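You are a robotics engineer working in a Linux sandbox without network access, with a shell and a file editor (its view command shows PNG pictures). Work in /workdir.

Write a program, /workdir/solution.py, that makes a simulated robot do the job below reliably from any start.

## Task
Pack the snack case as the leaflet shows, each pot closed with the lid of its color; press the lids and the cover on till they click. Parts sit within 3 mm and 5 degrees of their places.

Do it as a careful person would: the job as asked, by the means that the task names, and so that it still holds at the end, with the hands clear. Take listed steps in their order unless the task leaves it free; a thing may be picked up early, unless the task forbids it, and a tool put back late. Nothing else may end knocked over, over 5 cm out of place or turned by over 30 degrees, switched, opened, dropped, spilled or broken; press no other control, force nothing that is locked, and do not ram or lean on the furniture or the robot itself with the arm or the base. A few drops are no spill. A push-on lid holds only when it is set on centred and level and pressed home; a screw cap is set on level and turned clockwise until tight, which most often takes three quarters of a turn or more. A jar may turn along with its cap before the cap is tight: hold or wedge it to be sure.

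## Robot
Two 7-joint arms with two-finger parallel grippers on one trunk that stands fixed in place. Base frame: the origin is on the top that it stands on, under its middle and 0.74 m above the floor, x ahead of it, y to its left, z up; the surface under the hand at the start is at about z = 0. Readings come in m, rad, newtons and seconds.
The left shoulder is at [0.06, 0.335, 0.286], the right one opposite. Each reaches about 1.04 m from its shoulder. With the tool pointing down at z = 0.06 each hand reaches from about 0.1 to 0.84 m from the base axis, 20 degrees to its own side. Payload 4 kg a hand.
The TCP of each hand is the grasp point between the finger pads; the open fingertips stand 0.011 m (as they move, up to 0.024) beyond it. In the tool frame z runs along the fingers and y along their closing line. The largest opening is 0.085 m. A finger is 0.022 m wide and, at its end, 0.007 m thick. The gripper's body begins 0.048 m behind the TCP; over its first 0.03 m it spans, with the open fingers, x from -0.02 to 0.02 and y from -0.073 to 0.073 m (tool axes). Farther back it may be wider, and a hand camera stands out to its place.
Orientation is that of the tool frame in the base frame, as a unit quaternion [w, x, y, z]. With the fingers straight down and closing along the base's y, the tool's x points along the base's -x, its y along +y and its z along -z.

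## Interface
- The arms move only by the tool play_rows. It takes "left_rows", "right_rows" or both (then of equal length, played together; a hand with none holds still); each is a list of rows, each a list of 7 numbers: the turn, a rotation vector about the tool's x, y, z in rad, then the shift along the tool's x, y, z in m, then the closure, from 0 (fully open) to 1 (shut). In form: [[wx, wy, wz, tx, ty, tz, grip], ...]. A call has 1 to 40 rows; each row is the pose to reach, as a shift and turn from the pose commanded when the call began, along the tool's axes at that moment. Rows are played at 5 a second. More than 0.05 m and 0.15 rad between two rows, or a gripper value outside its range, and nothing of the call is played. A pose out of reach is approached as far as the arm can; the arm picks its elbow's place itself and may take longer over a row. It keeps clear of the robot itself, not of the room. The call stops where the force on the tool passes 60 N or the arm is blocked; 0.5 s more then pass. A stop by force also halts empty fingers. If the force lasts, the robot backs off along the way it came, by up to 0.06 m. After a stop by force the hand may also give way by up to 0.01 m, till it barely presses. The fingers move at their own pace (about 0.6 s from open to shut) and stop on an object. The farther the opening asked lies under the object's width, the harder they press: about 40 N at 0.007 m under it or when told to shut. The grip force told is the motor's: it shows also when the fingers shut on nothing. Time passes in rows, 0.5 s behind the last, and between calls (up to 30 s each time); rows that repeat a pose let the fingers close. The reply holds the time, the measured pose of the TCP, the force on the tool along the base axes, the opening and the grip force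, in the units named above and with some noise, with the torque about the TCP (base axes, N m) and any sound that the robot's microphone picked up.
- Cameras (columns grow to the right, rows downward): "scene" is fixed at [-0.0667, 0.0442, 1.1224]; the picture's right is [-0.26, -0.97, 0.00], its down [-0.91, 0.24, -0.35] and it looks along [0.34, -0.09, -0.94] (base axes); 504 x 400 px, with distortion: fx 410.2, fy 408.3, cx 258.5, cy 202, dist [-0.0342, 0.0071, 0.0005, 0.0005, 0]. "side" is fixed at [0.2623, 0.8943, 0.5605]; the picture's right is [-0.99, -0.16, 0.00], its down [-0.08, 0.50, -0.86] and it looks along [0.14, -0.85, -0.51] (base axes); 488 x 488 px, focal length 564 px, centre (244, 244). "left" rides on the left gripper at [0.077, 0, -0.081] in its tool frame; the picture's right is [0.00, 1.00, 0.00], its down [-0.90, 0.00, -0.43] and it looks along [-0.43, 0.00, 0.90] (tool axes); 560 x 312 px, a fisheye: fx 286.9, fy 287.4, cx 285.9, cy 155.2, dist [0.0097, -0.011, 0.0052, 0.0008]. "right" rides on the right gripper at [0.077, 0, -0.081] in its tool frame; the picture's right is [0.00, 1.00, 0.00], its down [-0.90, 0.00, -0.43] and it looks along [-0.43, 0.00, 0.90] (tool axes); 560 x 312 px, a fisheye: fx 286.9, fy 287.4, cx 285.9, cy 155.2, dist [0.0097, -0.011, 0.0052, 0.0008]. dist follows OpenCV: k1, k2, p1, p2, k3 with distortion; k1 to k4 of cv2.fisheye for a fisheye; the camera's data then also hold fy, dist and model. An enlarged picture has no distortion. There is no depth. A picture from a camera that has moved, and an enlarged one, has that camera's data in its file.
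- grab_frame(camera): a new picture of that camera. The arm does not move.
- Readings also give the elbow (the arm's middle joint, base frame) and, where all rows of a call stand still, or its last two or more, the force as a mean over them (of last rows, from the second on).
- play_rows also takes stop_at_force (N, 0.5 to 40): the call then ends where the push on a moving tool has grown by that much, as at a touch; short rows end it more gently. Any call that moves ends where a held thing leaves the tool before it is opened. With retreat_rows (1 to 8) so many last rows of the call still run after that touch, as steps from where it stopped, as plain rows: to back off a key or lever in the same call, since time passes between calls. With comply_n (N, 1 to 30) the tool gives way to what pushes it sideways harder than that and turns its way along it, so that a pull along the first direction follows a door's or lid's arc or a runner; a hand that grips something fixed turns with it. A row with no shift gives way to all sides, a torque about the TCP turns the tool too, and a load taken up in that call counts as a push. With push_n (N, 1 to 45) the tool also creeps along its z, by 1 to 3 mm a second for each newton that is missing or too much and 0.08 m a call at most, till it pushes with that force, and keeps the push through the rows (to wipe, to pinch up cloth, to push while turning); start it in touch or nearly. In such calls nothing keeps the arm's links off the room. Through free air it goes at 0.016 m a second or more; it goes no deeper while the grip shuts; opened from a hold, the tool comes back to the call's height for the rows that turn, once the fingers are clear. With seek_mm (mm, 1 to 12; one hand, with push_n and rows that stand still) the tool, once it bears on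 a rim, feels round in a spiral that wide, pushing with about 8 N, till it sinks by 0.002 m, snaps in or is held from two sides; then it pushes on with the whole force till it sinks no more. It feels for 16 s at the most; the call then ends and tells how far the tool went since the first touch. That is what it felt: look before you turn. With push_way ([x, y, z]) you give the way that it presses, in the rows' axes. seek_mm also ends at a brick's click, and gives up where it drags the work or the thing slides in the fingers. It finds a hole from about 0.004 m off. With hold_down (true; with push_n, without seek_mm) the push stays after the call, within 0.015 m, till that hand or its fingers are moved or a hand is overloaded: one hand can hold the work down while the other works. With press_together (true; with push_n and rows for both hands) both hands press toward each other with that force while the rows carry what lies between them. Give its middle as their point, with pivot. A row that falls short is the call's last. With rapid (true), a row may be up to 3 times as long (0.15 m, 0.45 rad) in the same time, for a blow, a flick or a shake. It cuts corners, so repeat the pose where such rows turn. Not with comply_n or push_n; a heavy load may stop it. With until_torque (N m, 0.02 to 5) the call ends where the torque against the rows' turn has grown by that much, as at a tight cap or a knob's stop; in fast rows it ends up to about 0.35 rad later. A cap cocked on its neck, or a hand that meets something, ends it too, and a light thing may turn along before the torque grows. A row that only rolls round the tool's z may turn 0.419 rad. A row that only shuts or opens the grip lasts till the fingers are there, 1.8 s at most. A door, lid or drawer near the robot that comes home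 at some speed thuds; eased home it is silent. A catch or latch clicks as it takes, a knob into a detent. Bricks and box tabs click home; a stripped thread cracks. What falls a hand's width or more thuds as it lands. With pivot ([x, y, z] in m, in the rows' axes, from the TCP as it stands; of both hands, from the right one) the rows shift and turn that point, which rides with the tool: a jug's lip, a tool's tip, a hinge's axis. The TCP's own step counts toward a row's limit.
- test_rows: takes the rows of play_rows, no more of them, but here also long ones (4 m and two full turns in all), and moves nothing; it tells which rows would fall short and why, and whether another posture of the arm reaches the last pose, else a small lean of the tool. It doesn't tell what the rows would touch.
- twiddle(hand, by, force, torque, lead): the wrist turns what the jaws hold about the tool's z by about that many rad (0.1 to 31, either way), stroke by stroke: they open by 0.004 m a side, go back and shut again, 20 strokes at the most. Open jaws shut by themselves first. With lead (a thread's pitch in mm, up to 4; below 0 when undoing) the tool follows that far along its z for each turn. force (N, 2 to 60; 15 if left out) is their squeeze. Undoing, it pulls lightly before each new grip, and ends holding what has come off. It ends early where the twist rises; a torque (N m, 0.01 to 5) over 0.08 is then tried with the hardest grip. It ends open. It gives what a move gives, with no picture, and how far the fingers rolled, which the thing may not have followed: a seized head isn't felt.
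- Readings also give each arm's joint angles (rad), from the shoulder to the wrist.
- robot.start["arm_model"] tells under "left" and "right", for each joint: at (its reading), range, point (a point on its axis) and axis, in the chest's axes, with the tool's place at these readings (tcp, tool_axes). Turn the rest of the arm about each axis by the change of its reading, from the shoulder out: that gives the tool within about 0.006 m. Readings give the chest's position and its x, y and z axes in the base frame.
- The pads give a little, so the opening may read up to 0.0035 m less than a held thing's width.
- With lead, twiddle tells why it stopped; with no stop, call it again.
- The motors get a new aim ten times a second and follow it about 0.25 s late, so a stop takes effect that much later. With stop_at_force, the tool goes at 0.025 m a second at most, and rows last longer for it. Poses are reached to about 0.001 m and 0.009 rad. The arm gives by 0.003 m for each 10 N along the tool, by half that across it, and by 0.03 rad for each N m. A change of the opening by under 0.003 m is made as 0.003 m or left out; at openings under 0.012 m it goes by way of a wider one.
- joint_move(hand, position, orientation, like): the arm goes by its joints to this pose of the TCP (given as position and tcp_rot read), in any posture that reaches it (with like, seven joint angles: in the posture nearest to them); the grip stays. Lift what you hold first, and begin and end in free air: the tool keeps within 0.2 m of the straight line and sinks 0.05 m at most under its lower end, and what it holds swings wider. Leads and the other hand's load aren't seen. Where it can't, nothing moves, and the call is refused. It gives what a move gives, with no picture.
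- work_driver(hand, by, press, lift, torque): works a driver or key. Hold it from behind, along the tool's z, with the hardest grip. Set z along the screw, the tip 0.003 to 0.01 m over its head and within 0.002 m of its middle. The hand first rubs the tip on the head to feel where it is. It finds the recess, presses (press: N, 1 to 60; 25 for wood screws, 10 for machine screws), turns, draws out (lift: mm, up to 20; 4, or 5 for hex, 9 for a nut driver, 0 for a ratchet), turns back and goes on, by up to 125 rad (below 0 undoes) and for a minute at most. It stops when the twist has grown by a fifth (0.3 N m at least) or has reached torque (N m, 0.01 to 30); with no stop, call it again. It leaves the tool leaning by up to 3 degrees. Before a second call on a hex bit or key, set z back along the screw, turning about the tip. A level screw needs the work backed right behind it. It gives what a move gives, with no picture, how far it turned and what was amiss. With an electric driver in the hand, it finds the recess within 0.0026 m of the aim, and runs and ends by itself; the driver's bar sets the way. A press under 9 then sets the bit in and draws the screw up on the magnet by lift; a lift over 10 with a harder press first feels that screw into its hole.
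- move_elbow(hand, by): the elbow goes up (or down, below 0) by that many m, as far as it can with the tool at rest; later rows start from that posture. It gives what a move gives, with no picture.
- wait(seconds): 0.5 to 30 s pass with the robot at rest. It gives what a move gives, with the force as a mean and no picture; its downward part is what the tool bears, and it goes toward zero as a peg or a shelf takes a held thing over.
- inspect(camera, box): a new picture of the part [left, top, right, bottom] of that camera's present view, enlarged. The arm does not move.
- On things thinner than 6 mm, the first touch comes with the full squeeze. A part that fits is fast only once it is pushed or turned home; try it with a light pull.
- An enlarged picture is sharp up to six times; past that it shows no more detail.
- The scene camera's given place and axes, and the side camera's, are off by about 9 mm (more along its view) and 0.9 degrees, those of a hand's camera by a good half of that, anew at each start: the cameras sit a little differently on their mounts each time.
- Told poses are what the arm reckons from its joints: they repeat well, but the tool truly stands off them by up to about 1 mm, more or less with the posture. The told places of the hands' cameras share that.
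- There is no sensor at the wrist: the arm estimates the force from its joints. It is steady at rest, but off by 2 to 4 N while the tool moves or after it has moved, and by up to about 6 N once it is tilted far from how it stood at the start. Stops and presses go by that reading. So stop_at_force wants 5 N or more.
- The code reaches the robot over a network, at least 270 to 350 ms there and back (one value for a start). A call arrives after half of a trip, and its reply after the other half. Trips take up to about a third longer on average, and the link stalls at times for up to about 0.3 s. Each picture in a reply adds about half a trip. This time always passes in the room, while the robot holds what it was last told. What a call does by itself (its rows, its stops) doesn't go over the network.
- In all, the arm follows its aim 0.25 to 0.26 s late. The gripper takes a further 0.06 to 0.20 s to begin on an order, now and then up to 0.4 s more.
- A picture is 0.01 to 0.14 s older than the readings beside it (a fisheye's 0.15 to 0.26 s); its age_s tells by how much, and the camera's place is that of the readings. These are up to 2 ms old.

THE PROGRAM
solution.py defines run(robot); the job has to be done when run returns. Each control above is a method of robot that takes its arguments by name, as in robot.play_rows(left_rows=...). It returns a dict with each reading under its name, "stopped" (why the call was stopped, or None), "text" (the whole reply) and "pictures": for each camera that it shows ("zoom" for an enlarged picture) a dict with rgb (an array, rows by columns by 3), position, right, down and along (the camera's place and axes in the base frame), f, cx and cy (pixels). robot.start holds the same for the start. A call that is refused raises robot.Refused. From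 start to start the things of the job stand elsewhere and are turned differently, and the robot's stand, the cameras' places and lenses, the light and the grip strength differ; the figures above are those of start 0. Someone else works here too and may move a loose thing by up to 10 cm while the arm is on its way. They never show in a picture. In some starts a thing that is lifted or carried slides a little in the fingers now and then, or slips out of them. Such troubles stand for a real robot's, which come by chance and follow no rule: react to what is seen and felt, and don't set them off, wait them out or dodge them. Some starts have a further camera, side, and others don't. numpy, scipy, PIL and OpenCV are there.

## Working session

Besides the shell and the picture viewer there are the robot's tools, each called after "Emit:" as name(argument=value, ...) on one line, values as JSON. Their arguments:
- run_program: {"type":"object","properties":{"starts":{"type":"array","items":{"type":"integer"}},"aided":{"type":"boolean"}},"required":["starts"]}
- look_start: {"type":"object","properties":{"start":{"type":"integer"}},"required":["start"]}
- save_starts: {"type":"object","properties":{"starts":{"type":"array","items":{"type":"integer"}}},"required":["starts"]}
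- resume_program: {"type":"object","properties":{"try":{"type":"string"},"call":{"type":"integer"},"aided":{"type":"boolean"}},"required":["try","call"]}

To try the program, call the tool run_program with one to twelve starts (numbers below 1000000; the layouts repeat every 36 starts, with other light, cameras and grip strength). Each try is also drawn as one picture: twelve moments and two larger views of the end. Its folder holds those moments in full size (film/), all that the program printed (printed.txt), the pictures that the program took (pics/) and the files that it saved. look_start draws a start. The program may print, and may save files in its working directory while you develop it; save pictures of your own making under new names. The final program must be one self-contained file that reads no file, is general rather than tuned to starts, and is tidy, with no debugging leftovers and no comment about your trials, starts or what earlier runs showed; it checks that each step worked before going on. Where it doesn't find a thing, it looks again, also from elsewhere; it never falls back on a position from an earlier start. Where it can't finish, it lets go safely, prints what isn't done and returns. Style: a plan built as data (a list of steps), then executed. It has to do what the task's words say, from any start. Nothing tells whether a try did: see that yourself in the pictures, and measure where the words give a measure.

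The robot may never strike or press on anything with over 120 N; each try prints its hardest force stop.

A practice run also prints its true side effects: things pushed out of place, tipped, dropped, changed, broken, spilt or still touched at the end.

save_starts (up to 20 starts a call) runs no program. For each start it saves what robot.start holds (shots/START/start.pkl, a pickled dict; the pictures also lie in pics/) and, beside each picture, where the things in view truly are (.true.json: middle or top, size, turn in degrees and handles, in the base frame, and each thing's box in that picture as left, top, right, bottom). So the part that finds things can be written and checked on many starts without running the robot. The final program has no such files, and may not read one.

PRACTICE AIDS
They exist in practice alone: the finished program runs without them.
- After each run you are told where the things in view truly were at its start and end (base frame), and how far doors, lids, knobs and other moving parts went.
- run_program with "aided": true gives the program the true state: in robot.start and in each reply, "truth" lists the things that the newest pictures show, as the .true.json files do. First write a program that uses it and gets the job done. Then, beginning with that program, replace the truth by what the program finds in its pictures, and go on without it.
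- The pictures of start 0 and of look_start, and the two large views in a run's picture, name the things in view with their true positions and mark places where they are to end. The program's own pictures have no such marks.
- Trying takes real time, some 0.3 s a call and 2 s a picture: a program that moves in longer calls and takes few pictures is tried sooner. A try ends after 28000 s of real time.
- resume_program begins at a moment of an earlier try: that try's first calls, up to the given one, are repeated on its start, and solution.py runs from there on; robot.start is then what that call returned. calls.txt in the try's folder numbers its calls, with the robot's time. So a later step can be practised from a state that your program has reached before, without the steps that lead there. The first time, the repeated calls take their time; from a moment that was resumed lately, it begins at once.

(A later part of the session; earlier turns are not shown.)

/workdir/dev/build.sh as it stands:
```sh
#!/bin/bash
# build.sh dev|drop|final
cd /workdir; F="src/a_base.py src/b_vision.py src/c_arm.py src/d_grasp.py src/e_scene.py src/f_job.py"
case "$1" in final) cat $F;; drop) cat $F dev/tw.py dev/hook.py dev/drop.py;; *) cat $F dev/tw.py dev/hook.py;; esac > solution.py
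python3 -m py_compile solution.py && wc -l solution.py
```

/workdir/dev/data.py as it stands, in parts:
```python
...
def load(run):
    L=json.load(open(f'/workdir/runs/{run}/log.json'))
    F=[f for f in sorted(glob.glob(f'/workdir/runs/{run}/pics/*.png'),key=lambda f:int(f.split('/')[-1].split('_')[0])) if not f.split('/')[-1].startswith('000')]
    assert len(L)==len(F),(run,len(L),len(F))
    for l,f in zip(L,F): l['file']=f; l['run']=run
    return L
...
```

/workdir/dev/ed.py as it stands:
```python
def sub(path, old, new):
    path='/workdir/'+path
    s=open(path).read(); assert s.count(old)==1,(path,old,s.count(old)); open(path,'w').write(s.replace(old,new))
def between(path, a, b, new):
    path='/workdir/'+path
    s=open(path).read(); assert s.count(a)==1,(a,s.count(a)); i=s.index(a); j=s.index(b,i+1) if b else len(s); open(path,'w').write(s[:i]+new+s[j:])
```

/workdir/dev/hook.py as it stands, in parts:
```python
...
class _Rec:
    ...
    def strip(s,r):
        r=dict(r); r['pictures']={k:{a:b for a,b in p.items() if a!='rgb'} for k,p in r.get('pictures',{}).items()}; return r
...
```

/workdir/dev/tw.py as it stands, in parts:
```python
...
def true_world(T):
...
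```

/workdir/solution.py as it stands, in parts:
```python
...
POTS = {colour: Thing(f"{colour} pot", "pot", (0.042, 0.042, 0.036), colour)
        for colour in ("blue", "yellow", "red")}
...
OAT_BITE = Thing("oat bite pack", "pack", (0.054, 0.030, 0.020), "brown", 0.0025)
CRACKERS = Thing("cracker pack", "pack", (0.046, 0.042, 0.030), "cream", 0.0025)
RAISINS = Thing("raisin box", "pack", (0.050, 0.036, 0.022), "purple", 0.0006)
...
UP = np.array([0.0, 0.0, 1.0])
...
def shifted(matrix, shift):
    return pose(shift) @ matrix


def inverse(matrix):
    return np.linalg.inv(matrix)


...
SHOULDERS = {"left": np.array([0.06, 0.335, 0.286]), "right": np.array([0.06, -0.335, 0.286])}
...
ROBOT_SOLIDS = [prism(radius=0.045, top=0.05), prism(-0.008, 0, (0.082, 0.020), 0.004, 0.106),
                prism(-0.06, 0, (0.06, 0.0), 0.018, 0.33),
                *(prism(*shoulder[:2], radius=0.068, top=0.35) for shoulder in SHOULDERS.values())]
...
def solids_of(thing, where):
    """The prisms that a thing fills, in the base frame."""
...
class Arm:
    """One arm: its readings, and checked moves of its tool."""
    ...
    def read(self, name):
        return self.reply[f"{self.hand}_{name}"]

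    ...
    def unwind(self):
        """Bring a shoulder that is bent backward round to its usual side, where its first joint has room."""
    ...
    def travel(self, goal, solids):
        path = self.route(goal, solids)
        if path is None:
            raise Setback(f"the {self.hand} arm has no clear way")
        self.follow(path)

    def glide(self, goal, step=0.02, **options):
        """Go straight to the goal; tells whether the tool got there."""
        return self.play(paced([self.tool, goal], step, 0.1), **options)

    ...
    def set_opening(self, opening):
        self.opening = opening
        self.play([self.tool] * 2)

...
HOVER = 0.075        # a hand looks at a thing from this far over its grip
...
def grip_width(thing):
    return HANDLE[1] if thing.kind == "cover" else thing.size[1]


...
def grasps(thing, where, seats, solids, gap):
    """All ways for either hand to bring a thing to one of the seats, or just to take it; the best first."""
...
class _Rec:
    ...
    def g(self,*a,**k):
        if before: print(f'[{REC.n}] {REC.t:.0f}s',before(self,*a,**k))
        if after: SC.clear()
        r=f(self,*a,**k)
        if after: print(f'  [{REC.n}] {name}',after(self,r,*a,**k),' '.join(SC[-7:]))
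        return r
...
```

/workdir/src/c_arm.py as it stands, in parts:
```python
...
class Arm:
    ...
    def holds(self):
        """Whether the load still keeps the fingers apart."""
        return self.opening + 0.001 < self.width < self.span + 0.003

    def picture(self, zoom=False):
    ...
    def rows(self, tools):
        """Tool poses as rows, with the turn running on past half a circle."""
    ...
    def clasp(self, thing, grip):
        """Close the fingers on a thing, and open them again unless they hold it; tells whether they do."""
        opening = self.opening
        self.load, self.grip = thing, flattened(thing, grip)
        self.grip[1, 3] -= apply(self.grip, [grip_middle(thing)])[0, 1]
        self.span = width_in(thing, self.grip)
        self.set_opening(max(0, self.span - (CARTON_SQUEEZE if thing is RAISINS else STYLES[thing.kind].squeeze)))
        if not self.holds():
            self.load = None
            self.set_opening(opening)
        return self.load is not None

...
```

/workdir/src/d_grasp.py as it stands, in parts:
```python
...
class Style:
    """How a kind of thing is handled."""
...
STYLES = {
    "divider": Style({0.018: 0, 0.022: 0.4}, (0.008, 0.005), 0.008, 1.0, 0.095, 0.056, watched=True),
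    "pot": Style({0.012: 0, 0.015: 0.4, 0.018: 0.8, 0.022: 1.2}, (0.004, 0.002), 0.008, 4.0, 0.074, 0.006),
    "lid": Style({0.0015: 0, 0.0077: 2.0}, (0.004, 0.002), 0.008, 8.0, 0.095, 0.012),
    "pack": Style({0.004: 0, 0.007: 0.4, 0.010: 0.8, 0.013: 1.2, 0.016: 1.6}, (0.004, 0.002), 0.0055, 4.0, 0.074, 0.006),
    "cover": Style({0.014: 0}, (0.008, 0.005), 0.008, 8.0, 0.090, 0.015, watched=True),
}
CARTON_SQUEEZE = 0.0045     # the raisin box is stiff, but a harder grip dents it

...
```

View /workdir/dev/view/m.png

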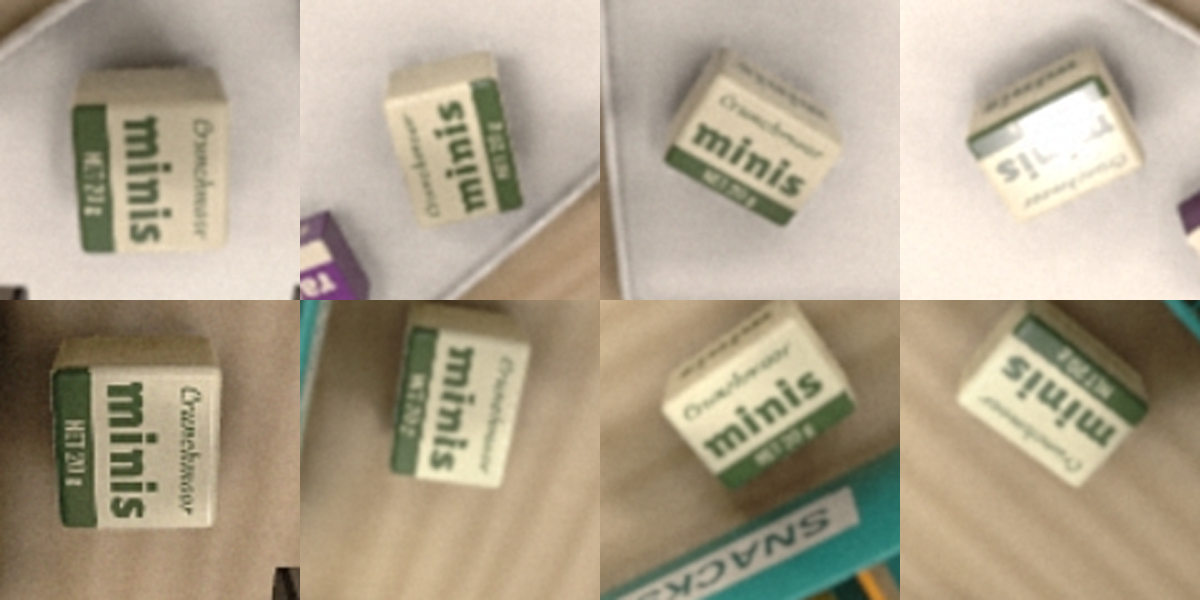

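```bash
cd /workdir; cat dev/tw.py | head -30; sed -n 34,202p src/d_grasp.py
```

```text
TRAY=TRAYS[0]
TRUE_NAMES={'snack case':CASE,'leaflet':LEAFLET,'snack case cover':COVER,'long divider':LONG_DIVIDER,'raisin box':RAISINS,'mini cracker pack':CRACKERS,'oat bite pack':OAT_BITE}
for _c in POTS: TRUE_NAMES[f'{_c} dip pot']=POTS[_c]; TRUE_NAMES[f'{_c} dip pot lid']=LIDS[_c]
def true_pose(o,th): return upright([*o['centre'][:2],o['centre'][2]-th.size[2]/2],math.radians(o['yaw']))
def true_world(T):
    W={}
    for o in T:
        th=TRUE_NAMES.get(o['name'])
        if o['name']=='white tray':
            th=TRAYS[o['size'][1]>0.3]; W[th]=upright([*o['centre'][:2],0],math.radians(o['yaw'])); continue
        if th: W[th]=true_pose(o,th)
        if th is LEAFLET: W[th]=W[th]@pose((0,-0.02,0))
    sh=sorted([o for o in T if o['name']=='short divider'],key=lambda o:-o['centre'][0])
    for th,o in zip(SHORT_DIVIDERS,sh): W[th]=true_pose(o,th)
    return W
@dataclass
class Grasp:
    hand: str
    grip: np.ndarray    # the thing's pose in the tool frame
    seat: np.ndarray    # the pose that the thing is to be brought to; None to set it aside
    cost: float


def grip_width(thing):
    return HANDLE[1] if thing.kind == "cover" else thing.size[1]


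def grip_middle(thing):
    return UP * (thing.size[2] - HANDLE[2] / 2 if thing.kind == "cover" else thing.size[2] / 2)


def width_in(thing, grip):
    """A thing's width along the line on which the fingers close."""
    across = np.abs(grip[1, :3])
    if is_round(thing):
        return math.hypot(*across[:2]) * thing.size[0] + across[2] * thing.size[2]
    return across @ (HANDLE if thing.kind == "cover" else thing.size)


def flattened(thing, grip):
    """A thing's pose in the tool frame once the pads have turned it flat between them."""
    across = grip[1, :3]
    nearness = np.abs(across) / np.add(HANDLE if thing is COVER else thing.size, 0.02)     # it tips to a narrow side
    flat = unit(across * ((1, 1, 0) if is_round(thing) else nearness == nearness.max()))
    return turned(grip, turn_between(flat, across), grip_middle(thing))


def can_stand(grip):
    """Whether the hand can lean far enough to set its load down upright."""
    return tilt_of(grip) > math.pi - 0.8


def grip_shapes(thing):
    """The ways to hold an upright thing: its poses in the tool frame, each with a cost."""
    style, width = STYLES[thing.kind], grip_width(thing)
    yaws = np.arange(24) * math.pi / 12 if is_round(thing) else (0, math.pi)
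    shifts = {0.0: 0.0}
    if thing.kind == "divider":
        shifts = {shift: 15 * abs(shift) for shift in np.arange(-6, 7) * 0.01}
    for yaw, lean, shift, depth in itertools.product(yaws, LEANS, shifts, style.depths):
        overlap = thing.size[2] - depth
        if overlap < 0.007 and (abs(lean) > 0.2 or thing.kind != "lid"):
            continue
        low_corner = (math.copysign(PAD_HALF_WIDTH, -lean) if lean else 0, 0, tip_reach(width))
        bite = min(PAD_HALF_WIDTH * math.cos(lean), 0.3 * overlap / max(abs(math.tan(lean)), 1e-9))
        corner_x = math.copysign(bite, lean) if lean else 0
        tool = upright((shift, 0, depth), yaw) @ tool_pose((corner_x, 0, 0), 0, lean) @ pose(-np.array(low_corner))
        yield inverse(tool), style.lean_cost * abs(lean) + 0.5 * (lean < 0) + shifts[shift] + style.depths[depth]


def rough_grips(thing, where):
    """The ways to hold a thing however it lies, from above and by its middle; a divider nearer to an end."""
    headings = np.arctan2(where[1, :3], where[0, :3])
    yaws = headings[2] + np.arange(72) * math.pi / 36 if is_round(thing) else np.add.outer(
        headings, np.arange(4) * math.pi / 2).ravel()
    shifts = (-0.06, -0.03, 0.03, 0.06) if thing.kind == "divider" else (0,)
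    asides = (0, -0.002, 0.002) if is_round(thing) and abs(where[2, 2]) < 0.7 else (0,)     # it rolls into the grip
    widest = 0.03 if thing is COVER else 0.066
    low = max(corners_of(thing, where)[:, 2].min(), 0) + 0.001 * (thing.kind != "divider")
    for yaw, lean, shift, depth in itertools.product(yaws, LEANS, shifts, (0.006, 0.002, -0.002)):
        middle = apply(where, [grip_middle(thing) + (shift, 0, 0)])[0]
        depth = min(depth, (middle[2] - low - PAD_HALF_WIDTH * abs(math.sin(lean))) / math.cos(lean))
        grip = inverse(tool_pose(middle, yaw, lean)) @ where
        flat = flattened(thing, grip)
        askew = np.linalg.norm(turn_of(inverse(grip) @ flat))
        if (askew < 0.3 or not is_round(thing)) and width_in(thing, grip) < widest and depth >= -0.002:
            turning = math.pi - tilt_of(flat) if can_stand(flat) else 1.5 + 20 * (0.06 - abs(shift)) * bool(shift)
            for aside in asides:
                yield (shifted(grip, (0, aside, tip_reach(width_in(thing, flat)) - depth)),
                       6 * askew + 3 * abs(lean) + 2 * turning - 200 * depth + 500 * abs(aside))


def ease(hand, tools, balls, solids):
    """What it costs a hand to work at these poses; infinite where it cannot."""
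    tools = np.asarray(tools)
    spare, twist = posture(hand, tools)
    spare = np.minimum(spare, posture(hand, shifted(tools, UP * HOVER))[0])
    from_end = math.pi - np.abs(twist - math.pi)
    costs = np.full(len(tools), np.inf)
    able = (spare > 0.003) & (from_end > DEAD_TWIST + 0.08)
    if able.any():
        gap = clearance(balls, tools[able], solids)
        body_gap = clearance(balls, tools[able], ROBOT_SOLIDS)
        sight_gap = clearance(SIGHT_LINE, tools[able], ROBOT_SOLIDS[:3])
        cost = (400 * np.maximum(0.004 - gap, 0) + 20 * np.maximum(0.02 - gap, 0)
                + 60 * np.maximum(0.025 - body_gap, 0) + 30 * np.maximum(0.025 - spare[able], 0)
                + 100 * np.maximum(0.025 - sight_gap, 0) + np.maximum(0.7 - from_end[able], 0))
        costs[able] = np.where((gap > 0.0005) & (body_gap > 0.003), cost, np.inf)
    return costs


def leaving_balls(thing):
    return hand_balls(grip_width(thing) + 2 * STYLES[thing.kind].gaps[1])


def with_seats(hand, thing, grips, costs, seats, solids):
    """Grips as grasps, each with the seat that is easiest for it, if there are seats."""
    grips, costs = grips[np.isfinite(costs)], costs[np.isfinite(costs)]
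    if not (seats and len(grips)):
        return [Grasp(hand, grip, None, cost) for grip, cost in zip(grips, costs)]
    totals = costs + np.array([ease(hand, seat @ inverse(grips), leaving_balls(thing), solids) for seat in seats])
    return [Grasp(hand, grip, seats[best], cost)
            for grip, best, cost in zip(grips, totals.argmin(0), totals.min(0)) if np.isfinite(cost)]


def grasps(thing, where, seats, solids, gap):
    """All ways for either hand to bring a thing to one of the seats, or just to take it; the best first."""
    shapes = [*(grip_shapes(thing) if is_upright(where) else ()), *(() if seats else rough_grips(thing, where))]
    widths = [math.ceil(width_in(thing, grip) / 0.001 - 0.01) * 0.001 for grip, _ in shapes]
    found = []
    for hand, width in itertools.product(SHOULDERS, set(widths)):
        grips, costs = map(np.array, zip(*itertools.compress(shapes, np.equal(widths, width))))
        taking = np.vstack([hand_balls(width + 2 * gap), hand_balls(width + 0.001)])
        costs = costs + ease(hand, where @ inverse(grips), taking, solids)
        found += with_seats(hand, thing, grips, costs, seats, solids)
    return sorted(found, key=lambda grasp: grasp.cost)


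def equal_seats(thing, seat):
    """The poses that count as a seat; a pack's print has to face as the leaflet shows."""
    count = 24 if is_round(thing) else 1 if thing.kind == "pack" else 2
    return [seat @ upright((0, 0, 0), 2 * math.pi * index / count) for index in range(count)]


# ---------------------------------------------------------------------------------
# From hand to hand
# ---------------------------------------------------------------------------------

MEETING = np.array([0.36, 0.0, 0.27])
BACK = pose((0, 0, -0.09))      # from where a hand comes straight in
PASSING_GAP = 0.006


def station(arm, tool):
    """The pose with the fingers down, beside the meeting place, from which a hand swings to a tool pose."""
    swing = pose(MEETING + (0, arm.side * 0.22, 0), turn_between(tool[:3, 2], -UP))
    return swing @ shifted(tool, -tool[:3, 3])


def receiving_grasps(giver, taker, seats, solids):
    """The grasps on a hand's load that keep the other hand clear of it, the best first."""
    thing = giver.load
    grips, costs = map(np.array, zip(*grip_shapes(thing)))
    balls = hand_balls(grip_width(thing) + 2 * PASSING_GAP)
    gaps = np.ones(len(grips))
    for where, half in [*finger_blocks(np.eye(4), giver.span + PASSING_GAP), *body_blocks(np.eye(4))]:
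        for back in (0, 0.015, 0.035):
            points = apply(inverse(where) @ giver.grip @ inverse(grips), balls[:, :3] - UP * back)
            beyond = np.linalg.norm(np.maximum(np.abs(points) - half, 0), axis=-1)
            gaps = np.minimum(gaps, (beyond - balls[:, 3]).min(1))
    costs = np.where(gaps > 0.0005, costs + 400 * np.maximum(0.008 - gaps, 0), np.inf)
    return sorted(with_seats(taker.hand, thing, grips, costs, seats, solids), key=lambda grasp: grasp.cost)


def meetings(giver, taker, between, solids):
    """The giver's tool poses at which the hands face each other, the taker's tool being at `between` from it."""
    facing = pose(turn=turn_between(unit(UP - between[:3, 2]), (0, -giver.side, 0)))
    tools = np.array([pose(MEETING, (0, spin, 0)) @ facing for spin in np.arange(24) * math.pi / 12])
    costs = 4 * tools[:, 2, 2]
    for arm, poses in ((giver, tools), (taker, tools @ between)):
        costs += ease(arm.hand, poses, arm.balls(), solids) + 0.2 * np.abs(posture(arm.hand, poses)[1] - math.pi)
    return [tools[index] for index in np.argsort(costs) if np.isfinite(costs[index])]
```

```bash
cd /workdir; cat > dev/sq2.py <<'E'
def run(robot):
    arms={h:Arm(robot,h) for h in SHOULDERS}; W=true_world(robot.start['truth'])
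    S=lambda *skip: np.vstack([solids_of(k,v) for k,v in W.items() if k not in skip]+[ROBOT_SOLIDS])
    for a in arms.values(): a.unwind()
    for a in list(arms.values())[::-1]: a.travel(a.rest,S())
    for th,levels in ((CRACKERS,(3,4,5,6,7,8,10,12,15)),(OAT_BITE,(4,6,8,10,13,20)),(RAISINS,(3,5,7,10,20)),(POTS['red'],(5,7,9,11,14,25))):
        try:
            w=grip_width(th); g=grasps(th,W[th],[W[th]],S(th),0.004)[0]; a=arms[g.hand]
            take=W[th]@inverse(g.grip); a.opening=w+0.008
            a.travel(shifted(take,UP*HOVER),S()); a.glide(take,0.01); out=[]
            for sq in levels:
                a.set_opening(w-sq/1000+(0.0045 if sq<16 else 0.012))
                a.set_opening(max(0,w-sq/1000)); f=a.read('gripper_force')
                out.append(f"{sq}:{1000*(w-a.width):.1f}/{f:.0f}"+('X' if a.reply['stopped'] else '')+('!' if 'heard' in a.reply['text'] else ''))
                if a.reply['stopped'] or f<1: break
            print(th.name[:3],*out)
            a.set_opening(w+0.008); a.glide(shifted(take,UP*HOVER))
            a.travel(a.rest,S())
        except (Setback,KeyError,IndexError) as e: print(th.name,repr(e))
E
cp solution.py dev/view/keep.py; cat src/*.py dev/tw.py dev/sq2.py > solution.py
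```

```text
(no output)
```

Emit:
run_program(starts=[109,111,100,101,107,108], aided=true)

```text
start 109: the program ran to its end; ended at 153 s after 74 calls; force stops 0; side effects: case pot red broken; case crackers broken; picture: runs/034_start109/film.png
truly, at the start (base frame, m): snack case middle [0.361, -0.099, 0.028], turned -92.0 degrees; long divider middle [0.297, -0.404, 0.03], turned -90.0 degrees; short divider middle [0.257, -0.404, 0.03], turned -90.0 degrees; short divider middle [0.217, -0.403, 0.03], turned -90.0 degrees; red dip pot middle [0.36, 0.223, 0.023], turned -89.0 degrees; yellow dip pot middle [0.361, 0.138, 0.023], turned -89.0 degrees; blue dip pot middle [0.321, 0.299, 0.023], turned -6.0 degrees; raisin box middle [0.448, 0.194, 0.016], turned -113.0 degrees; mini cracker pack middle [0.45, 0.28, 0.02], turned 148.0 degrees; oat bite pack middle [0.171, 0.111, 0.01], turned 52.0 degrees; red dip pot lid middle [0.218, 0.032, 0.006], turned 152.0 degrees; yellow dip pot lid middle [0.269, 0.155, 0.011], turned 109.0 degrees; blue dip pot lid middle [0.225, -0.157, 0.006], turned -70.0 degrees; snack case cover middle [0.406, -0.404, 0.02], turned -90.0 degrees; leaflet middle [0.637, -0.084, 0.133], turned -88.0 degrees; white tray middle [0.36, 0.223, 0.006], turned -89.0 degrees
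truly, at the end (base frame, m): snack case middle [0.361, -0.099, 0.028], turned -92.0 degrees; long divider middle [0.297, -0.404, 0.03], turned -90.0 degrees; short divider middle [0.257, -0.404, 0.03], turned -90.0 degrees; short divider middle [0.217, -0.403, 0.03], turned -90.0 degrees; red dip pot middle [0.36, 0.223, 0.023], turned -89.0 degrees; yellow dip pot middle [0.361, 0.138, 0.023], turned -89.0 degrees; blue dip pot middle [0.321, 0.299, 0.023], turned -6.0 degrees; raisin box middle [0.449, 0.194, 0.016], turned -113.0 degrees; mini cracker pack middle [0.45, 0.281, 0.02], turned 148.0 degrees; oat bite pack middle [0.171, 0.111, 0.01], turned 52.0 degrees; red dip pot lid middle [0.218, 0.032, 0.006], turned 152.0 degrees; yellow dip pot lid middle [0.269, 0.155, 0.011], turned 109.0 degrees; blue dip pot lid middle [0.225, -0.157, 0.006], turned -70.0 degrees; snack case cover middle [0.406, -0.404, 0.02], turned -90.0 degrees; white tray middle [0.342, -0.404, 0.012], turned -90.0 degrees
cra 3:1.7/6 4:2.0/6 5:2.8/8 6:6.0/0X
oat 4:1.5/8 6:2.0/18 8:3.1/22 10:4.1/32 13:4.4/34 20:4.4/34
rai 3:0.5/12 5:0.8/20 7:0.8/33 10:1.3/34 20:1.3/34
red 5:2.0/13 7:3.6/13 9:4.4/21 11:5.2/23! 14:6.8/31 25:6.8/30

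start 111: the program ran to its end; ended at 140 s after 70 calls; force stops 0; side effects: case pot red broken; case crackers broken; case oat bite broken; picture: runs/034_start111/film.png
truly, at the start (base frame, m): snack case middle [0.355, -0.04, 0.028], turned -90.0 degrees; long divider middle [0.303, -0.33, 0.03], turned -87.0 degrees; short divider middle [0.263, -0.332, 0.03], turned -87.0 degrees; short divider middle [0.223, -0.334, 0.03], turned -87.0 degrees; red dip pot middle [0.365, 0.25, 0.023], turned -88.0 degrees; yellow dip pot middle [0.102, 0.139, 0.018], turned 2.0 degrees; blue dip pot middle [0.362, 0.335, 0.023], turned -88.0 degrees; raisin box middle [0.48, 0.206, 0.016], turned 101.0 degrees; mini cracker pack middle [0.23, -0.004, 0.015], turned 96.0 degrees; oat bite pack middle [0.483, 0.438, 0.01], turned 158.0 degrees; red dip pot lid middle [0.337, 0.438, 0.006], turned 22.0 degrees; yellow dip pot lid middle [0.254, 0.356, 0.011], turned -136.0 degrees; blue dip pot lid middle [0.335, 0.174, 0.011], turned 127.0 degrees; snack case cover middle [0.411, -0.323, 0.02], turned -87.0 degrees; leaflet middle [0.641, -0.079, 0.133], turned -91.0 degrees; white tray middle [0.365, 0.25, 0.006], turned -88.0 degrees
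truly, at the end (base frame, m): snack case middle [0.355, -0.04, 0.028], turned -90.0 degrees; long divider middle [0.303, -0.33, 0.03], turned -87.0 degrees; short divider middle [0.263, -0.332, 0.03], turned -87.0 degrees; short divider middle [0.223, -0.334, 0.03], turned -87.0 degrees; red dip pot middle [0.364, 0.25, 0.023], turned -88.0 degrees; yellow dip pot middle [0.102, 0.139, 0.018], turned 2.0 degrees; blue dip pot middle [0.362, 0.335, 0.023], turned -88.0 degrees; raisin box middle [0.43, 0.156, 0.016], turned 104.0 degrees; mini cracker pack middle [0.23, -0.004, 0.015], turned 96.0 degrees; oat bite pack middle [0.483, 0.437, 0.01], turned 158.0 degrees; red dip pot lid middle [0.337, 0.438, 0.006], turned 22.0 degrees; yellow dip pot lid middle [0.254, 0.356, 0.011], turned -136.0 degrees; blue dip pot lid middle [0.335, 0.174, 0.011], turned 127.0 degrees; snack case cover middle [0.411, -0.323, 0.02], turned -87.0 degrees; white tray middle [0.347, -0.327, 0.012], turned -87.0 degrees
cra 3:1.6/4 4:2.0/6 5:2.7/8 6:3.6/9 7:4.8/10 8:7.2/0
oat 4:1.7/8 6:2.8/15 8:4.4/15 10:5.6/23 13:7.6/24 20:9.2/33
rai 3:3.2/0
red 5:1.6/11 7:2.4/19 9:4.0/19 11:5.6/24! 14:6.8/31 25:7.9/33

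start 100: the program ran to its end; ended at 134 s after 64 calls; force stops 0; side effects: none; picture: runs/034_start100/film.png
truly, at the start (base frame, m): snack case middle [0.303, -0.139, 0.028], turned -89.0 degrees; long divider middle [0.245, -0.459, 0.03], turned -86.0 degrees; short divider middle [0.205, -0.462, 0.03], turned -86.0 degrees; short divider middle [0.165, -0.465, 0.03], turned -86.0 degrees; red dip pot middle [0.295, 0.155, 0.023], turned -90.0 degrees; yellow dip pot middle [0.208, 0.141, 0.023], turned -175.0 degrees; blue dip pot middle [0.295, 0.24, 0.023], turned -90.0 degrees; raisin box middle [0.441, -0.207, 0.011], turned -96.0 degrees; mini cracker pack middle [0.204, 0.349, 0.015], turned -118.0 degrees; oat bite pack middle [0.085, 0.114, 0.01], turned 159.0 degrees; red dip pot lid middle [0.21, 0.24, 0.011], turned 90.0 degrees; yellow dip pot lid middle [0.376, 0.266, 0.011], turned 94.0 degrees; blue dip pot lid middle [0.135, -0.105, 0.006], turned 138.0 degrees; snack case cover middle [0.353, -0.451, 0.02], turned -86.0 degrees; leaflet middle [0.592, -0.127, 0.133], turned -91.0 degrees; white tray middle [0.29, -0.455, 0.012], turned -86.0 degrees
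truly, at the end (base frame, m): snack case middle [0.303, -0.139, 0.028], turned -89.0 degrees; long divider middle [0.245, -0.459, 0.03], turned -86.0 degrees; short divider middle [0.205, -0.462, 0.03], turned -86.0 degrees; short divider middle [0.165, -0.465, 0.03], turned -86.0 degrees; red dip pot middle [0.296, 0.155, 0.023], turned -90.0 degrees; yellow dip pot middle [0.208, 0.141, 0.023], turned -175.0 degrees; blue dip pot middle [0.295, 0.24, 0.023], turned -90.0 degrees; raisin box middle [0.44, -0.207, 0.011], turned -96.0 degrees; mini cracker pack middle [0.204, 0.349, 0.015], turned -118.0 degrees; oat bite pack middle [0.085, 0.114, 0.01], turned 159.0 degrees; red dip pot lid middle [0.21, 0.24, 0.011], turned 90.0 degrees; yellow dip pot lid middle [0.376, 0.266, 0.011], turned 94.0 degrees; blue dip pot lid middle [0.135, -0.105, 0.006], turned 138.0 degrees; snack case cover middle [0.353, -0.451, 0.02], turned -86.0 degrees; white tray middle [0.29, -0.455, 0.012], turned -86.0 degrees
cracker pack Setback('the right arm has no clear way')
oat 4:1.6/7 6:2.0/14 8:2.4/18 10:2.8/27 13:3.6/29 20:3.6/30
rai 3:0.4/7 5:0.4/14 7:0.8/19 10:0.8/30 20:0.8/30
red 5:1.6/9 7:2.0/14 9:2.4/21 11:2.8/26 14:3.6/29 25:3.6/28

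start 101: the program ran to its end; ended at 153 s after 76 calls; force stops 0; side effects: case pot red broken; case crackers broken; picture: runs/034_start101/film.png
truly, at the start (base frame, m): snack case middle [0.355, -0.09, 0.028], turned -90.0 degrees; long divider middle [0.305, -0.38, 0.03], turned -88.0 degrees; short divider middle [0.265, -0.381, 0.03], turned -88.0 degrees; short divider middle [0.225, -0.383, 0.03], turned -88.0 degrees; red dip pot middle [0.348, 0.198, 0.023], turned -89.0 degrees; yellow dip pot middle [0.488, -0.008, 0.018], turned 66.0 degrees; blue dip pot middle [0.302, 0.107, 0.023], turned -172.0 degrees; raisin box middle [0.376, 0.103, 0.016], turned 16.0 degrees; mini cracker pack middle [0.285, 0.429, 0.015], turned -114.0 degrees; oat bite pack middle [0.484, 0.407, 0.01], turned -15.0 degrees; red dip pot lid middle [0.282, 0.208, 0.011], turned -86.0 degrees; yellow dip pot lid middle [0.074, 0.159, 0.006], turned 118.0 degrees; blue dip pot lid middle [0.201, -0.087, 0.006], turned -164.0 degrees; snack case cover middle [0.414, -0.375, 0.02], turned -88.0 degrees; leaflet middle [0.635, -0.09, 0.133], turned -90.0 degrees; white tray middle [0.348, 0.198, 0.006], turned -89.0 degrees
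truly, at the end (base frame, m): snack case middle [0.355, -0.09, 0.028], turned -90.0 degrees; long divider middle [0.305, -0.38, 0.03], turned -88.0 degrees; short divider middle [0.265, -0.381, 0.03], turned -88.0 degrees; short divider middle [0.225, -0.383, 0.03], turned -88.0 degrees; red dip pot middle [0.348, 0.198, 0.023], turned -89.0 degrees; yellow dip pot middle [0.488, -0.008, 0.018], turned 66.0 degrees; blue dip pot middle [0.302, 0.107, 0.023], turned -172.0 degrees; raisin box middle [0.375, 0.104, 0.016], turned 16.0 degrees; mini cracker pack middle [0.285, 0.429, 0.015], turned -114.0 degrees; oat bite pack middle [0.484, 0.409, 0.01], turned -15.0 degrees; red dip pot lid middle [0.282, 0.208, 0.011], turned -86.0 degrees; yellow dip pot lid middle [0.074, 0.159, 0.006], turned 118.0 degrees; blue dip pot lid middle [0.201, -0.087, 0.006], turned -164.0 degrees; snack case cover middle [0.414, -0.375, 0.02], turned -88.0 degrees; white tray middle [0.35, -0.378, 0.012], turned -88.0 degrees
cra 3:1.9/6 4:1.9/7 5:2.9/12 6:6.5/5 7:7.7/0X
oat 4:1.7/10 6:2.4/18 8:3.1/23 10:3.6/30 13:4.1/33 20:4.3/34
rai 3:0.5/10 5:0.7/23 7:1.9/22 10:2.9/32 20:2.9/31
red 5:2.4/11 7:3.1/16 9:4.3/22 11:5.3/23! 14:6.5/31 25:6.5/31

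start 107: the program ran to its end; ended at 166 s after 84 calls; force stops 0; side effects: case crackers broken; case oat bite broken; picture: runs/034_start107/film.png
truly, at the start (base frame, m): snack case middle [0.355, -0.09, 0.028], turned -90.0 degrees; long divider middle [0.317, -0.375, 0.03], turned -91.0 degrees; short divider middle [0.277, -0.374, 0.03], turned -91.0 degrees; short divider middle [0.237, -0.374, 0.03], turned -91.0 degrees; red dip pot middle [0.36, 0.219, 0.023], turned -94.0 degrees; yellow dip pot middle [0.355, 0.134, 0.023], turned -94.0 degrees; blue dip pot middle [0.159, 0.158, 0.018], turned 133.0 degrees; raisin box middle [0.358, 0.288, 0.016], turned -89.0 degrees; mini cracker pack middle [0.444, 0.266, 0.02], turned -171.0 degrees; oat bite pack middle [0.493, -0.014, 0.01], turned 24.0 degrees; red dip pot lid middle [0.04, 0.149, 0.006], turned -142.0 degrees; yellow dip pot lid middle [0.278, 0.148, 0.011], turned 173.0 degrees; blue dip pot lid middle [0.202, -0.072, 0.006], turned 109.0 degrees; snack case cover middle [0.426, -0.376, 0.02], turned -91.0 degrees; leaflet middle [0.644, -0.114, 0.133], turned -89.0 degrees; white tray middle [0.36, 0.219, 0.006], turned -94.0 degrees
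truly, at the end (base frame, m): snack case middle [0.355, -0.09, 0.028], turned -90.0 degrees; long divider middle [0.317, -0.375, 0.03], turned -91.0 degrees; short divider middle [0.277, -0.374, 0.03], turned -91.0 degrees; short divider middle [0.237, -0.374, 0.03], turned -91.0 degrees; red dip pot middle [0.361, 0.219, 0.023], turned -94.0 degrees; yellow dip pot middle [0.355, 0.134, 0.023], turned -94.0 degrees; blue dip pot middle [0.159, 0.158, 0.018], turned 133.0 degrees; raisin box middle [0.359, 0.288, 0.016], turned -89.0 degrees; mini cracker pack middle [0.445, 0.266, 0.02], turned -171.0 degrees; oat bite pack middle [0.493, -0.015, 0.01], turned 24.0 degrees; red dip pot lid middle [0.04, 0.149, 0.006], turned -142.0 degrees; yellow dip pot lid middle [0.278, 0.148, 0.011], turned 173.0 degrees; blue dip pot lid middle [0.202, -0.072, 0.006], turned 109.0 degrees; snack case cover middle [0.426, -0.376, 0.02], turned -91.0 degrees; white tray middle [0.362, -0.375, 0.012], turned -91.0 degrees
cra 3:1.5/3 4:2.1/5 5:2.7/8 6:3.6/8 7:3.9/9 8:5.6/10 10:7.7/11 12:9.2/13 15:12.1/12
oat 4:1.6/7 6:2.5/14 8:3.1/20 10:4.3/23 13:6.4/24 20:8.1/35
rai 3:0.5/7 5:0.8/17 7:0.8/22 10:1.2/36 20:1.7/37
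red 5:2.1/11 7:2.4/17 9:2.7/24 11:3.6/23 14:5.3/33 25:5.3/33

start 108: the program ran to its end; ended at 158 s after 84 calls; force stops 0; side effects: case crackers broken; case oat bite broken; picture: runs/034_start108/film.png
truly, at the start (base frame, m): snack case middle [0.359, -0.089, 0.028], turned -87.0 degrees; long divider middle [0.296, -0.387, 0.03], turned -86.0 degrees; short divider middle [0.256, -0.389, 0.03], turned -86.0 degrees; short divider middle [0.216, -0.392, 0.03], turned -86.0 degrees; red dip pot middle [0.348, 0.2, 0.023], turned -90.0 degrees; yellow dip pot middle [0.265, 0.115, 0.023], turned -123.0 degrees; blue dip pot middle [0.421, 0.276, 0.023], turned -159.0 degrees; raisin box middle [0.159, 0.181, 0.011], turned -122.0 degrees; mini cracker pack middle [0.372, 0.428, 0.015], turned 18.0 degrees; oat bite pack middle [0.539, 0.4, 0.01], turned 108.0 degrees; red dip pot lid middle [0.28, 0.305, 0.011], turned 81.0 degrees; yellow dip pot lid middle [0.453, 0.2, 0.011], turned -13.0 degrees; blue dip pot lid middle [0.215, -0.169, 0.006], turned 79.0 degrees; snack case cover middle [0.404, -0.38, 0.02], turned -86.0 degrees; leaflet middle [0.635, -0.09, 0.133], turned -90.0 degrees; white tray middle [0.348, 0.2, 0.006], turned -90.0 degrees
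truly, at the end (base frame, m): snack case middle [0.359, -0.089, 0.028], turned -87.0 degrees; long divider middle [0.296, -0.387, 0.03], turned -86.0 degrees; short divider middle [0.256, -0.389, 0.03], turned -86.0 degrees; short divider middle [0.216, -0.392, 0.03], turned -86.0 degrees; red dip pot middle [0.348, 0.2, 0.023], turned -90.0 degrees; yellow dip pot middle [0.265, 0.115, 0.023], turned -123.0 degrees; blue dip pot middle [0.421, 0.276, 0.023], turned -159.0 degrees; raisin box middle [0.159, 0.181, 0.011], turned -122.0 degrees; mini cracker pack middle [0.373, 0.428, 0.015], turned 18.0 degrees; oat bite pack middle [0.539, 0.4, 0.01], turned 108.0 degrees; red dip pot lid middle [0.28, 0.305, 0.011], turned 81.0 degrees; yellow dip pot lid middle [0.453, 0.2, 0.011], turned -13.0 degrees; blue dip pot lid middle [0.215, -0.169, 0.006], turned 79.0 degrees; snack case cover middle [0.404, -0.38, 0.02], turned -86.0 degrees; white tray middle [0.341, -0.384, 0.012], turned -86.0 degrees
cra 3:1.4/4 4:1.7/5 5:2.3/7 6:3.3/7 7:4.2/8 8:4.9/8 10:6.5/9 12:8.1/10 15:11.3/12
oat 4:1.5/6 6:1.8/10 8:2.8/16 10:3.8/18 13:5.7/19 20:6.3/25
rai 3:0.5/6 5:0.5/14 7:0.8/16 10:1.1/28 20:1.1/29
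red 5:1.7/9 7:2.0/14 9:2.3/20 11:3.0/20 14:3.6/27 25:3.6/27
```

```bash
cd /workdir/dev; cat > e.py <<'E'
import pickle,glob,re,sys,os,numpy as np
A=[]
for d in sorted(glob.glob('/workdir/runs/03[23]*')):
    if not os.path.exists(d+'/rec.pkl'): continue
    L=pickle.load(open(d+'/rec.pkl','rb'))
    for i,(n,k,r) in enumerate(L):
        if n!='play_rows' or isinstance(r,str): continue
        h='left' if 'left_rows' in k else 'right'; rows=k[h+'_rows']; op=(1-rows[-1][6])*0.085
        A.append((op*1000,r[h+'_grip_width']*1000,r[h+'_gripper_force'],len(rows),bool(r['stopped']),int(d[-3:].strip('t')),i))
A=np.array(A); np.set_printoptions(suppress=True,precision=1,linewidth=200)
old=A[:,1]>A[:,0]+1; new=(A[:,2]>1.5)&(A[:,1]>1)
print(len(A),old.sum(),new.sum()); print('old not new'); print(A[old&~new][:25]); print('new not old'); print(A[new&~old][:25])
print('empty max',np.sort(A[~old&(A[:,0]>1),2])[-8:],'held min',np.sort(A[old&new,2])[:10])
E
python3 e.py; grep -n 'TIGHT_GAP' ../src/*
```

```text
6791 3007 2999
old not new
[[  9.   10.1   0.   10.    0.   54.   87. ]
 [  9.   10.1   0.1  13.    0.   69.   98. ]
 [ 44.   45.4   0.   13.    0.   71.  729. ]
 [ 44.   45.4   0.    8.    0.   71.  731. ]
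 [  9.   10.1   0.1   5.    0.   72.  124. ]
 [  9.   10.1   0.1  15.    0.   75.   63. ]
 [  9.   10.1   0.2  14.    0.   75.  145. ]
 [ 44.   46.1   0.   13.    0.   78.  496. ]
 [ 44.   46.1   0.    8.    0.   78.  498. ]
 [  9.   10.1   0.   10.    0.   83.   60. ]
 [ 44.   45.5   0.2  26.    0.  104.  464. ]
 [ 44.   45.5   0.    8.    0.  104.  466. ]
 [ 44.   46.1   0.   28.    0.  106.  364. ]
 [ 44.   46.1   0.    8.    0.  106.  366. ]
 [ 44.   46.    0.1  28.    0.  110.  408. ]
 [ 44.   46.    0.    8.    0.  110.  410. ]]
new not old
[[ 40.5  41.3  16.6   2.    0.  109.  357. ]
 [ 36.5  36.8   2.    2.    0.  111.  497. ]
 [ 36.5  37.2   1.9   2.    0.  111.  511. ]
 [ 36.5  36.8   1.8   2.    0.  111.  525. ]
 [ 36.5  37.2   1.7   2.    0.  111.  553. ]
 [ 36.5  36.4   1.6   2.    0.  111.  567. ]
 [ 36.5  37.2   2.5   2.    0.  111.  608. ]
 [ 36.5  37.2   2.    2.    0.  111.  622. ]]
empty max [ 1.6  1.7  1.8  1.9  2.   2.   2.5 16.6] held min [5.3 5.6 5.8 6.5 6.6 6.6 6.7 6.7 6.7 6.7]
../src/d_grasp.py:8:TIGHT_GAP = 0.001    # between a finger and a thing, where there is no more room
../src/f_job.py:116:        for seats, gap in [*itertools.product(aims, STYLES[thing.kind].gaps), ([], TIGHT_GAP)]:
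```

```bash
cd /workdir; cat > dev/e.py <<'E'
from ed import sub
sub('src/c_arm.py','''        """Whether the load still keeps the fingers apart."""
        return self.opening + 0.001 < self.width < self.span + 0.003
''','''        """Whether the load still keeps the fingers apart."""
        return self.read("gripper_force") > 1.5 and 0.001 < self.width < self.span + 0.003
''')
sub('src/c_arm.py','''        self.set_opening(max(0, self.span - (CARTON_SQUEEZE if thing is RAISINS else STYLES[thing.kind].squeeze)))
''','''        soft = thing.kind in ("pot", "pack")
        if soft:    # first to a touch: fingers that come at speed would crush it
            self.set_opening(self.span)
        if not soft or self.read("gripper_force") < 4:
            self.set_opening(max(0, self.span - (CRACKER_SQUEEZE if thing is CRACKERS else STYLES[thing.kind].squeeze)))
''')
sub('src/d_grasp.py','CARTON_SQUEEZE = 0.0045     # the raisin box is stiff, but a harder grip dents it','CRACKER_SQUEEZE = 0.0036    # they break under some 10 N')
sub('src/d_grasp.py','(0.004, 0.002), 0.008, 4.0, 0.074, 0.006)','(0.004, 0.002), 0.0065, 4.0, 0.074, 0.006)')
sub('src/d_grasp.py','''    "pack": Style({0.004: 0, 0.007: 0.4, 0.010: 0.8, 0.013: 1.2, 0.016: 1.6}, (0.004, 0.002), 0.0055, 4.0, 0.074, 0.006),''','''    "pack": Style({0.004: 0, 0.007: 0.4, 0.01: 0.8, 0.013: 1.2, 0.016: 1.6}, (0.004, 0.002), 0.0045, 4.0, 0.074, 0.006),''')
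E
cd dev; python3 e.py; cd ..; awk 'length>120{print FILENAME": "FNR": "length}' src/*; cat dev/hist.py; python3 dev/fin.py '033_*' 
```

```text
src/b_vision.py: 462: 122
src/b_vision.py: 607: 122
"""hist.py RUN...: true offsets of the pots in the case frame, wherever they change"""
from rp import *
for run in sys.argv[1:]:
    d='/workdir/runs/'+run; L=pickle.load(open(d+'/rec.pkl','rb')); marks=[(int(l[1:l.index(']')]),l.split('== ')[1].strip()) for l in open(d+'/out.txt') if '== ' in l]
    for st in M.PLAN[3:6]:
        out=[]; last=None
        for i,(n,k,r) in enumerate(L):
            if n not in('grab_frame','inspect') or not isinstance(r,dict): continue
            T=r.get('truth') or []; c=[o for o in T if o['name']=='snack case']; p=[o for o in T if M.TRUE_NAMES.get(o['name']) is st.thing]
            if c and p:
                e=1000*((M.inverse(M.true_pose(c[0],M.CASE))@M.true_pose(p[0],st.thing))[:3,3]-st.seat)
                if abs(e[2])<1.5 and np.hypot(*e[:2])<12 and (last is None or np.abs(e-last).max()>0.5): last=e; out.append(f"[{i} {[m for n,m in marks if n<i][-1][:8]}] {e[0]:.1f},{e[1]:.1f}")
        print(run,st.thing.colour,' '.join(out))
033_start100  1.2 0.7 1.3 L L L 1.4 0.5 1.2 0.0
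033_start101  0.7 1.4 0.8 L L L 0.7 1.2 0.6 0.0
033_start102  0.6 0.3 1.5 L L L 2.4 1.8 0.5 0.0
033_start103  1.5 1.2 1.5 L L L 1.6 1.2 0.6 0.0
033_start104  2.2 1.6 0.4 L L L 2.3 0.5 0.9 0.0
033_start105  0.6 0.7 1.9 L L L 0.8 1.6 1.0 0.0
033_start106  2.5 0.9 0.6 L L L 1.4 1.8 0.3 0.0
033_start107  0.7 1.7 2.5 L L L 2.3 1.2 0.6 0.0
033_start108  0.5 0.7 0.4 L L L 0.4 0.7 0.9 0.0
033_start109  3.4 1.4 1.1 L L L 2.1 -- -- --
033_start110  0.6 0.4 0.6 L L L 0.8 1.4 0.7 0.0
033_start111  1.5 0.4 1.7 L L L 0.7 -- -- --
mean [ 0.1 -0.2] sd [0.7, 0.98]
```

```bash
cd /workdir; python3 dev/hist.py 033_start104 033_start106 033_start107 033_start109 033_start102; sed -n '462p;607p' src/b_vision.py; for r in 104 106 107 109; do grep -A14 '== blue pot' runs/033_start$r/out.txt | grep -E 'settled|check|measure_load' | cut -c1-110; done
```

```text
033_start104 blue [184 blue pot] 1.9,-1.0 [190 blue pot] 0.9,-2.0 [206 yellow p] -0.1,-1.0 [294 blue lid] -0.1,-2.0 [304 blue lid] 0.9,-2.0
033_start104 yellow [245 yellow p] -0.3,-0.6 [251 yellow p] -0.3,-1.6
033_start104 red [270 red pot] -0.3,1.2 [375 red lid] -0.3,0.2
033_start106 blue [153 blue pot] -0.2,0.2 [159 blue pot] 0.8,0.3 [218 blue lid] 0.9,-0.7 [229 blue lid] 1.9,-0.6 [309 red lid] 2.0,-1.6
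033_start106 yellow [175 yellow p] 0.2,0.2 [249 yellow l] 1.2,0.3 [262 yellow l] 0.2,0.2 [309 red lid] 0.3,-0.8
033_start106 red [197 red pot] -0.3,0.4 [200 red pot] -0.4,1.4 [298 red lid] -0.3,0.4 [309 red lid] -0.2,-0.6
033_start107 blue [148 blue pot] -0.4,0.6 [154 blue pot] 0.6,-0.4
033_start107 yellow [173 yellow p] 1.0,0.4 [301 yellow l] -0.0,1.4 [304 yellow l] 1.0,1.4
033_start107 red [195 red pot] -0.6,0.6 [201 red pot] 0.4,0.6 [333 red lid] 2.4,0.6
033_start109 blue [142 blue pot] 0.3,-0.6 [148 blue pot] 1.3,-0.5 [214 blue lid] 2.3,-0.5 [225 blue lid] 0.3,-1.6 [257 yellow l] 1.3,-1.5
033_start109 yellow [167 yellow p] 0.4,0.4 [225 blue lid] -0.6,0.4 [245 yellow l] -1.6,-0.7 [257 yellow l] -0.6,-0.6
033_start109 red [191 red pot] 0.9,0.9 [225 blue lid] -0.1,0.8 [257 yellow l] 0.9,0.9 [274 red lid] 0.9,-0.1
033_start102 blue [168 blue pot] 0.3,0.4 [174 blue pot] 0.2,-0.6 [256 blue lid] 0.3,0.4 [367 cracker ] 0.2,-0.6
033_start102 yellow [194 yellow p] -0.1,1.2 [276 yellow l] -1.1,1.3 [367 cracker ] -0.2,0.2
033_start102 red [219 red pot] 0.3,1.2 [225 red pot] -0.6,2.3 [367 cracker ] -0.7,1.3
    """How well the lightness of a pack's top follows its print, from -1 to 1: a band along -y, the name, a plain head."""
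    """The best sighting of a thing that lies in any way near one of the spots, its lowest point at one of the heights."""
  [178] measure_load 1.0 68.2 e(0.9,1.2,1.2,0.0) tilt 0/0 ca52/346 ca53/344 po35/40 po36/40
  [187] has_settled ok 0.4 0.1 e(0.8,2.2,-0.1,0.0) tilt 0/0 po35/82 po33/83
  [190] check stray 0.3 0.0 e(1.7,1.0,-0.0,0.0) tilt 0/0 po47/96 po47/96
  [147] measure_load 0.2 67.6 e(0.1,-0.3,0.6,0.0) tilt 0/1 ca43/148 ca43/148 po33/83 po33/83
  [156] has_settled ok 0.3 0.0 e(-0.4,0.0,-0.0,0.0) tilt 0/0 po33/84 po34/86
  [159] check stray 0.7 0.0 e(-0.8,0.3,0.0,0.0) tilt 0/0 po34/96 po35/96
  [169] measure_load 0.6 68.0 e(-0.6,-0.4,1.0,0.0) tilt 0/0 ca57/300 ca56/300 po28/95 po28/95
  [142] measure_load 1.6 67.6 e(-1.1,-0.1,0.6,0.0) tilt 0/0 ca54/339 ca55/339 po46/24 po46/24
  [151] has_settled ok 0.5 0.1 e(-1.1,-0.4,0.1,0.0) tilt 0/0 po30/84 po33/84
  [154] check stray 0.1 0.0 e(0.4,0.7,-0.0,0.0) tilt 0/0 po43/96 po43/96
  [167] measure_load 2.7 67.8 e(0.0,1.0,0.8,0.0) tilt 0/0 ca52/294 ca52/294 po32/84 po29/90
  [136] measure_load 0.2 69.3 e(0.5,1.1,0.3,0.0) tilt 0/0 ca43/142 ca43/142 po32/83 po34/84
  [145] has_settled ok 0.4 0.8 e(0.5,-0.2,0.8,0.0) tilt 0/0 po33/84 po33/84
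  [148] check stray 0.6 0.0 e(0.5,0.6,0.0,0.0) tilt 0/0 po39/96 po39/96
  [161] measure_load 1.0 68.0 e(-0.4,-0.1,-0.0,0.0) tilt 0/0 ca60/310 ca60/310 po29/96 po32/91
```

```bash
cd /workdir; cat > dev/e.py <<'E'
from ed import sub
sub('src/b_vision.py',"How well the lightness of a pack's top follows its print, from -1 to 1: a band along -y, the name, a plain head.","How well the lightness of a pack's top follows its print (a band along -y, the name, a plain head); -1 to 1.")
sub('src/b_vision.py',"The best sighting of a thing that lies in any way near one of the spots, its lowest point at one of the heights.","The best sighting of a thing that lies in any way near one of the spots, on one of the heights.")
E
cd dev; python3 e.py; cd ..; awk 'length>120{print FILENAME": "FNR": "length}' src/*; dev/build.sh final; python3 -m pyflakes solution.py 2>&1 | head
```

```text
2188 solution.py
python3.13: No module named pyflakes
```

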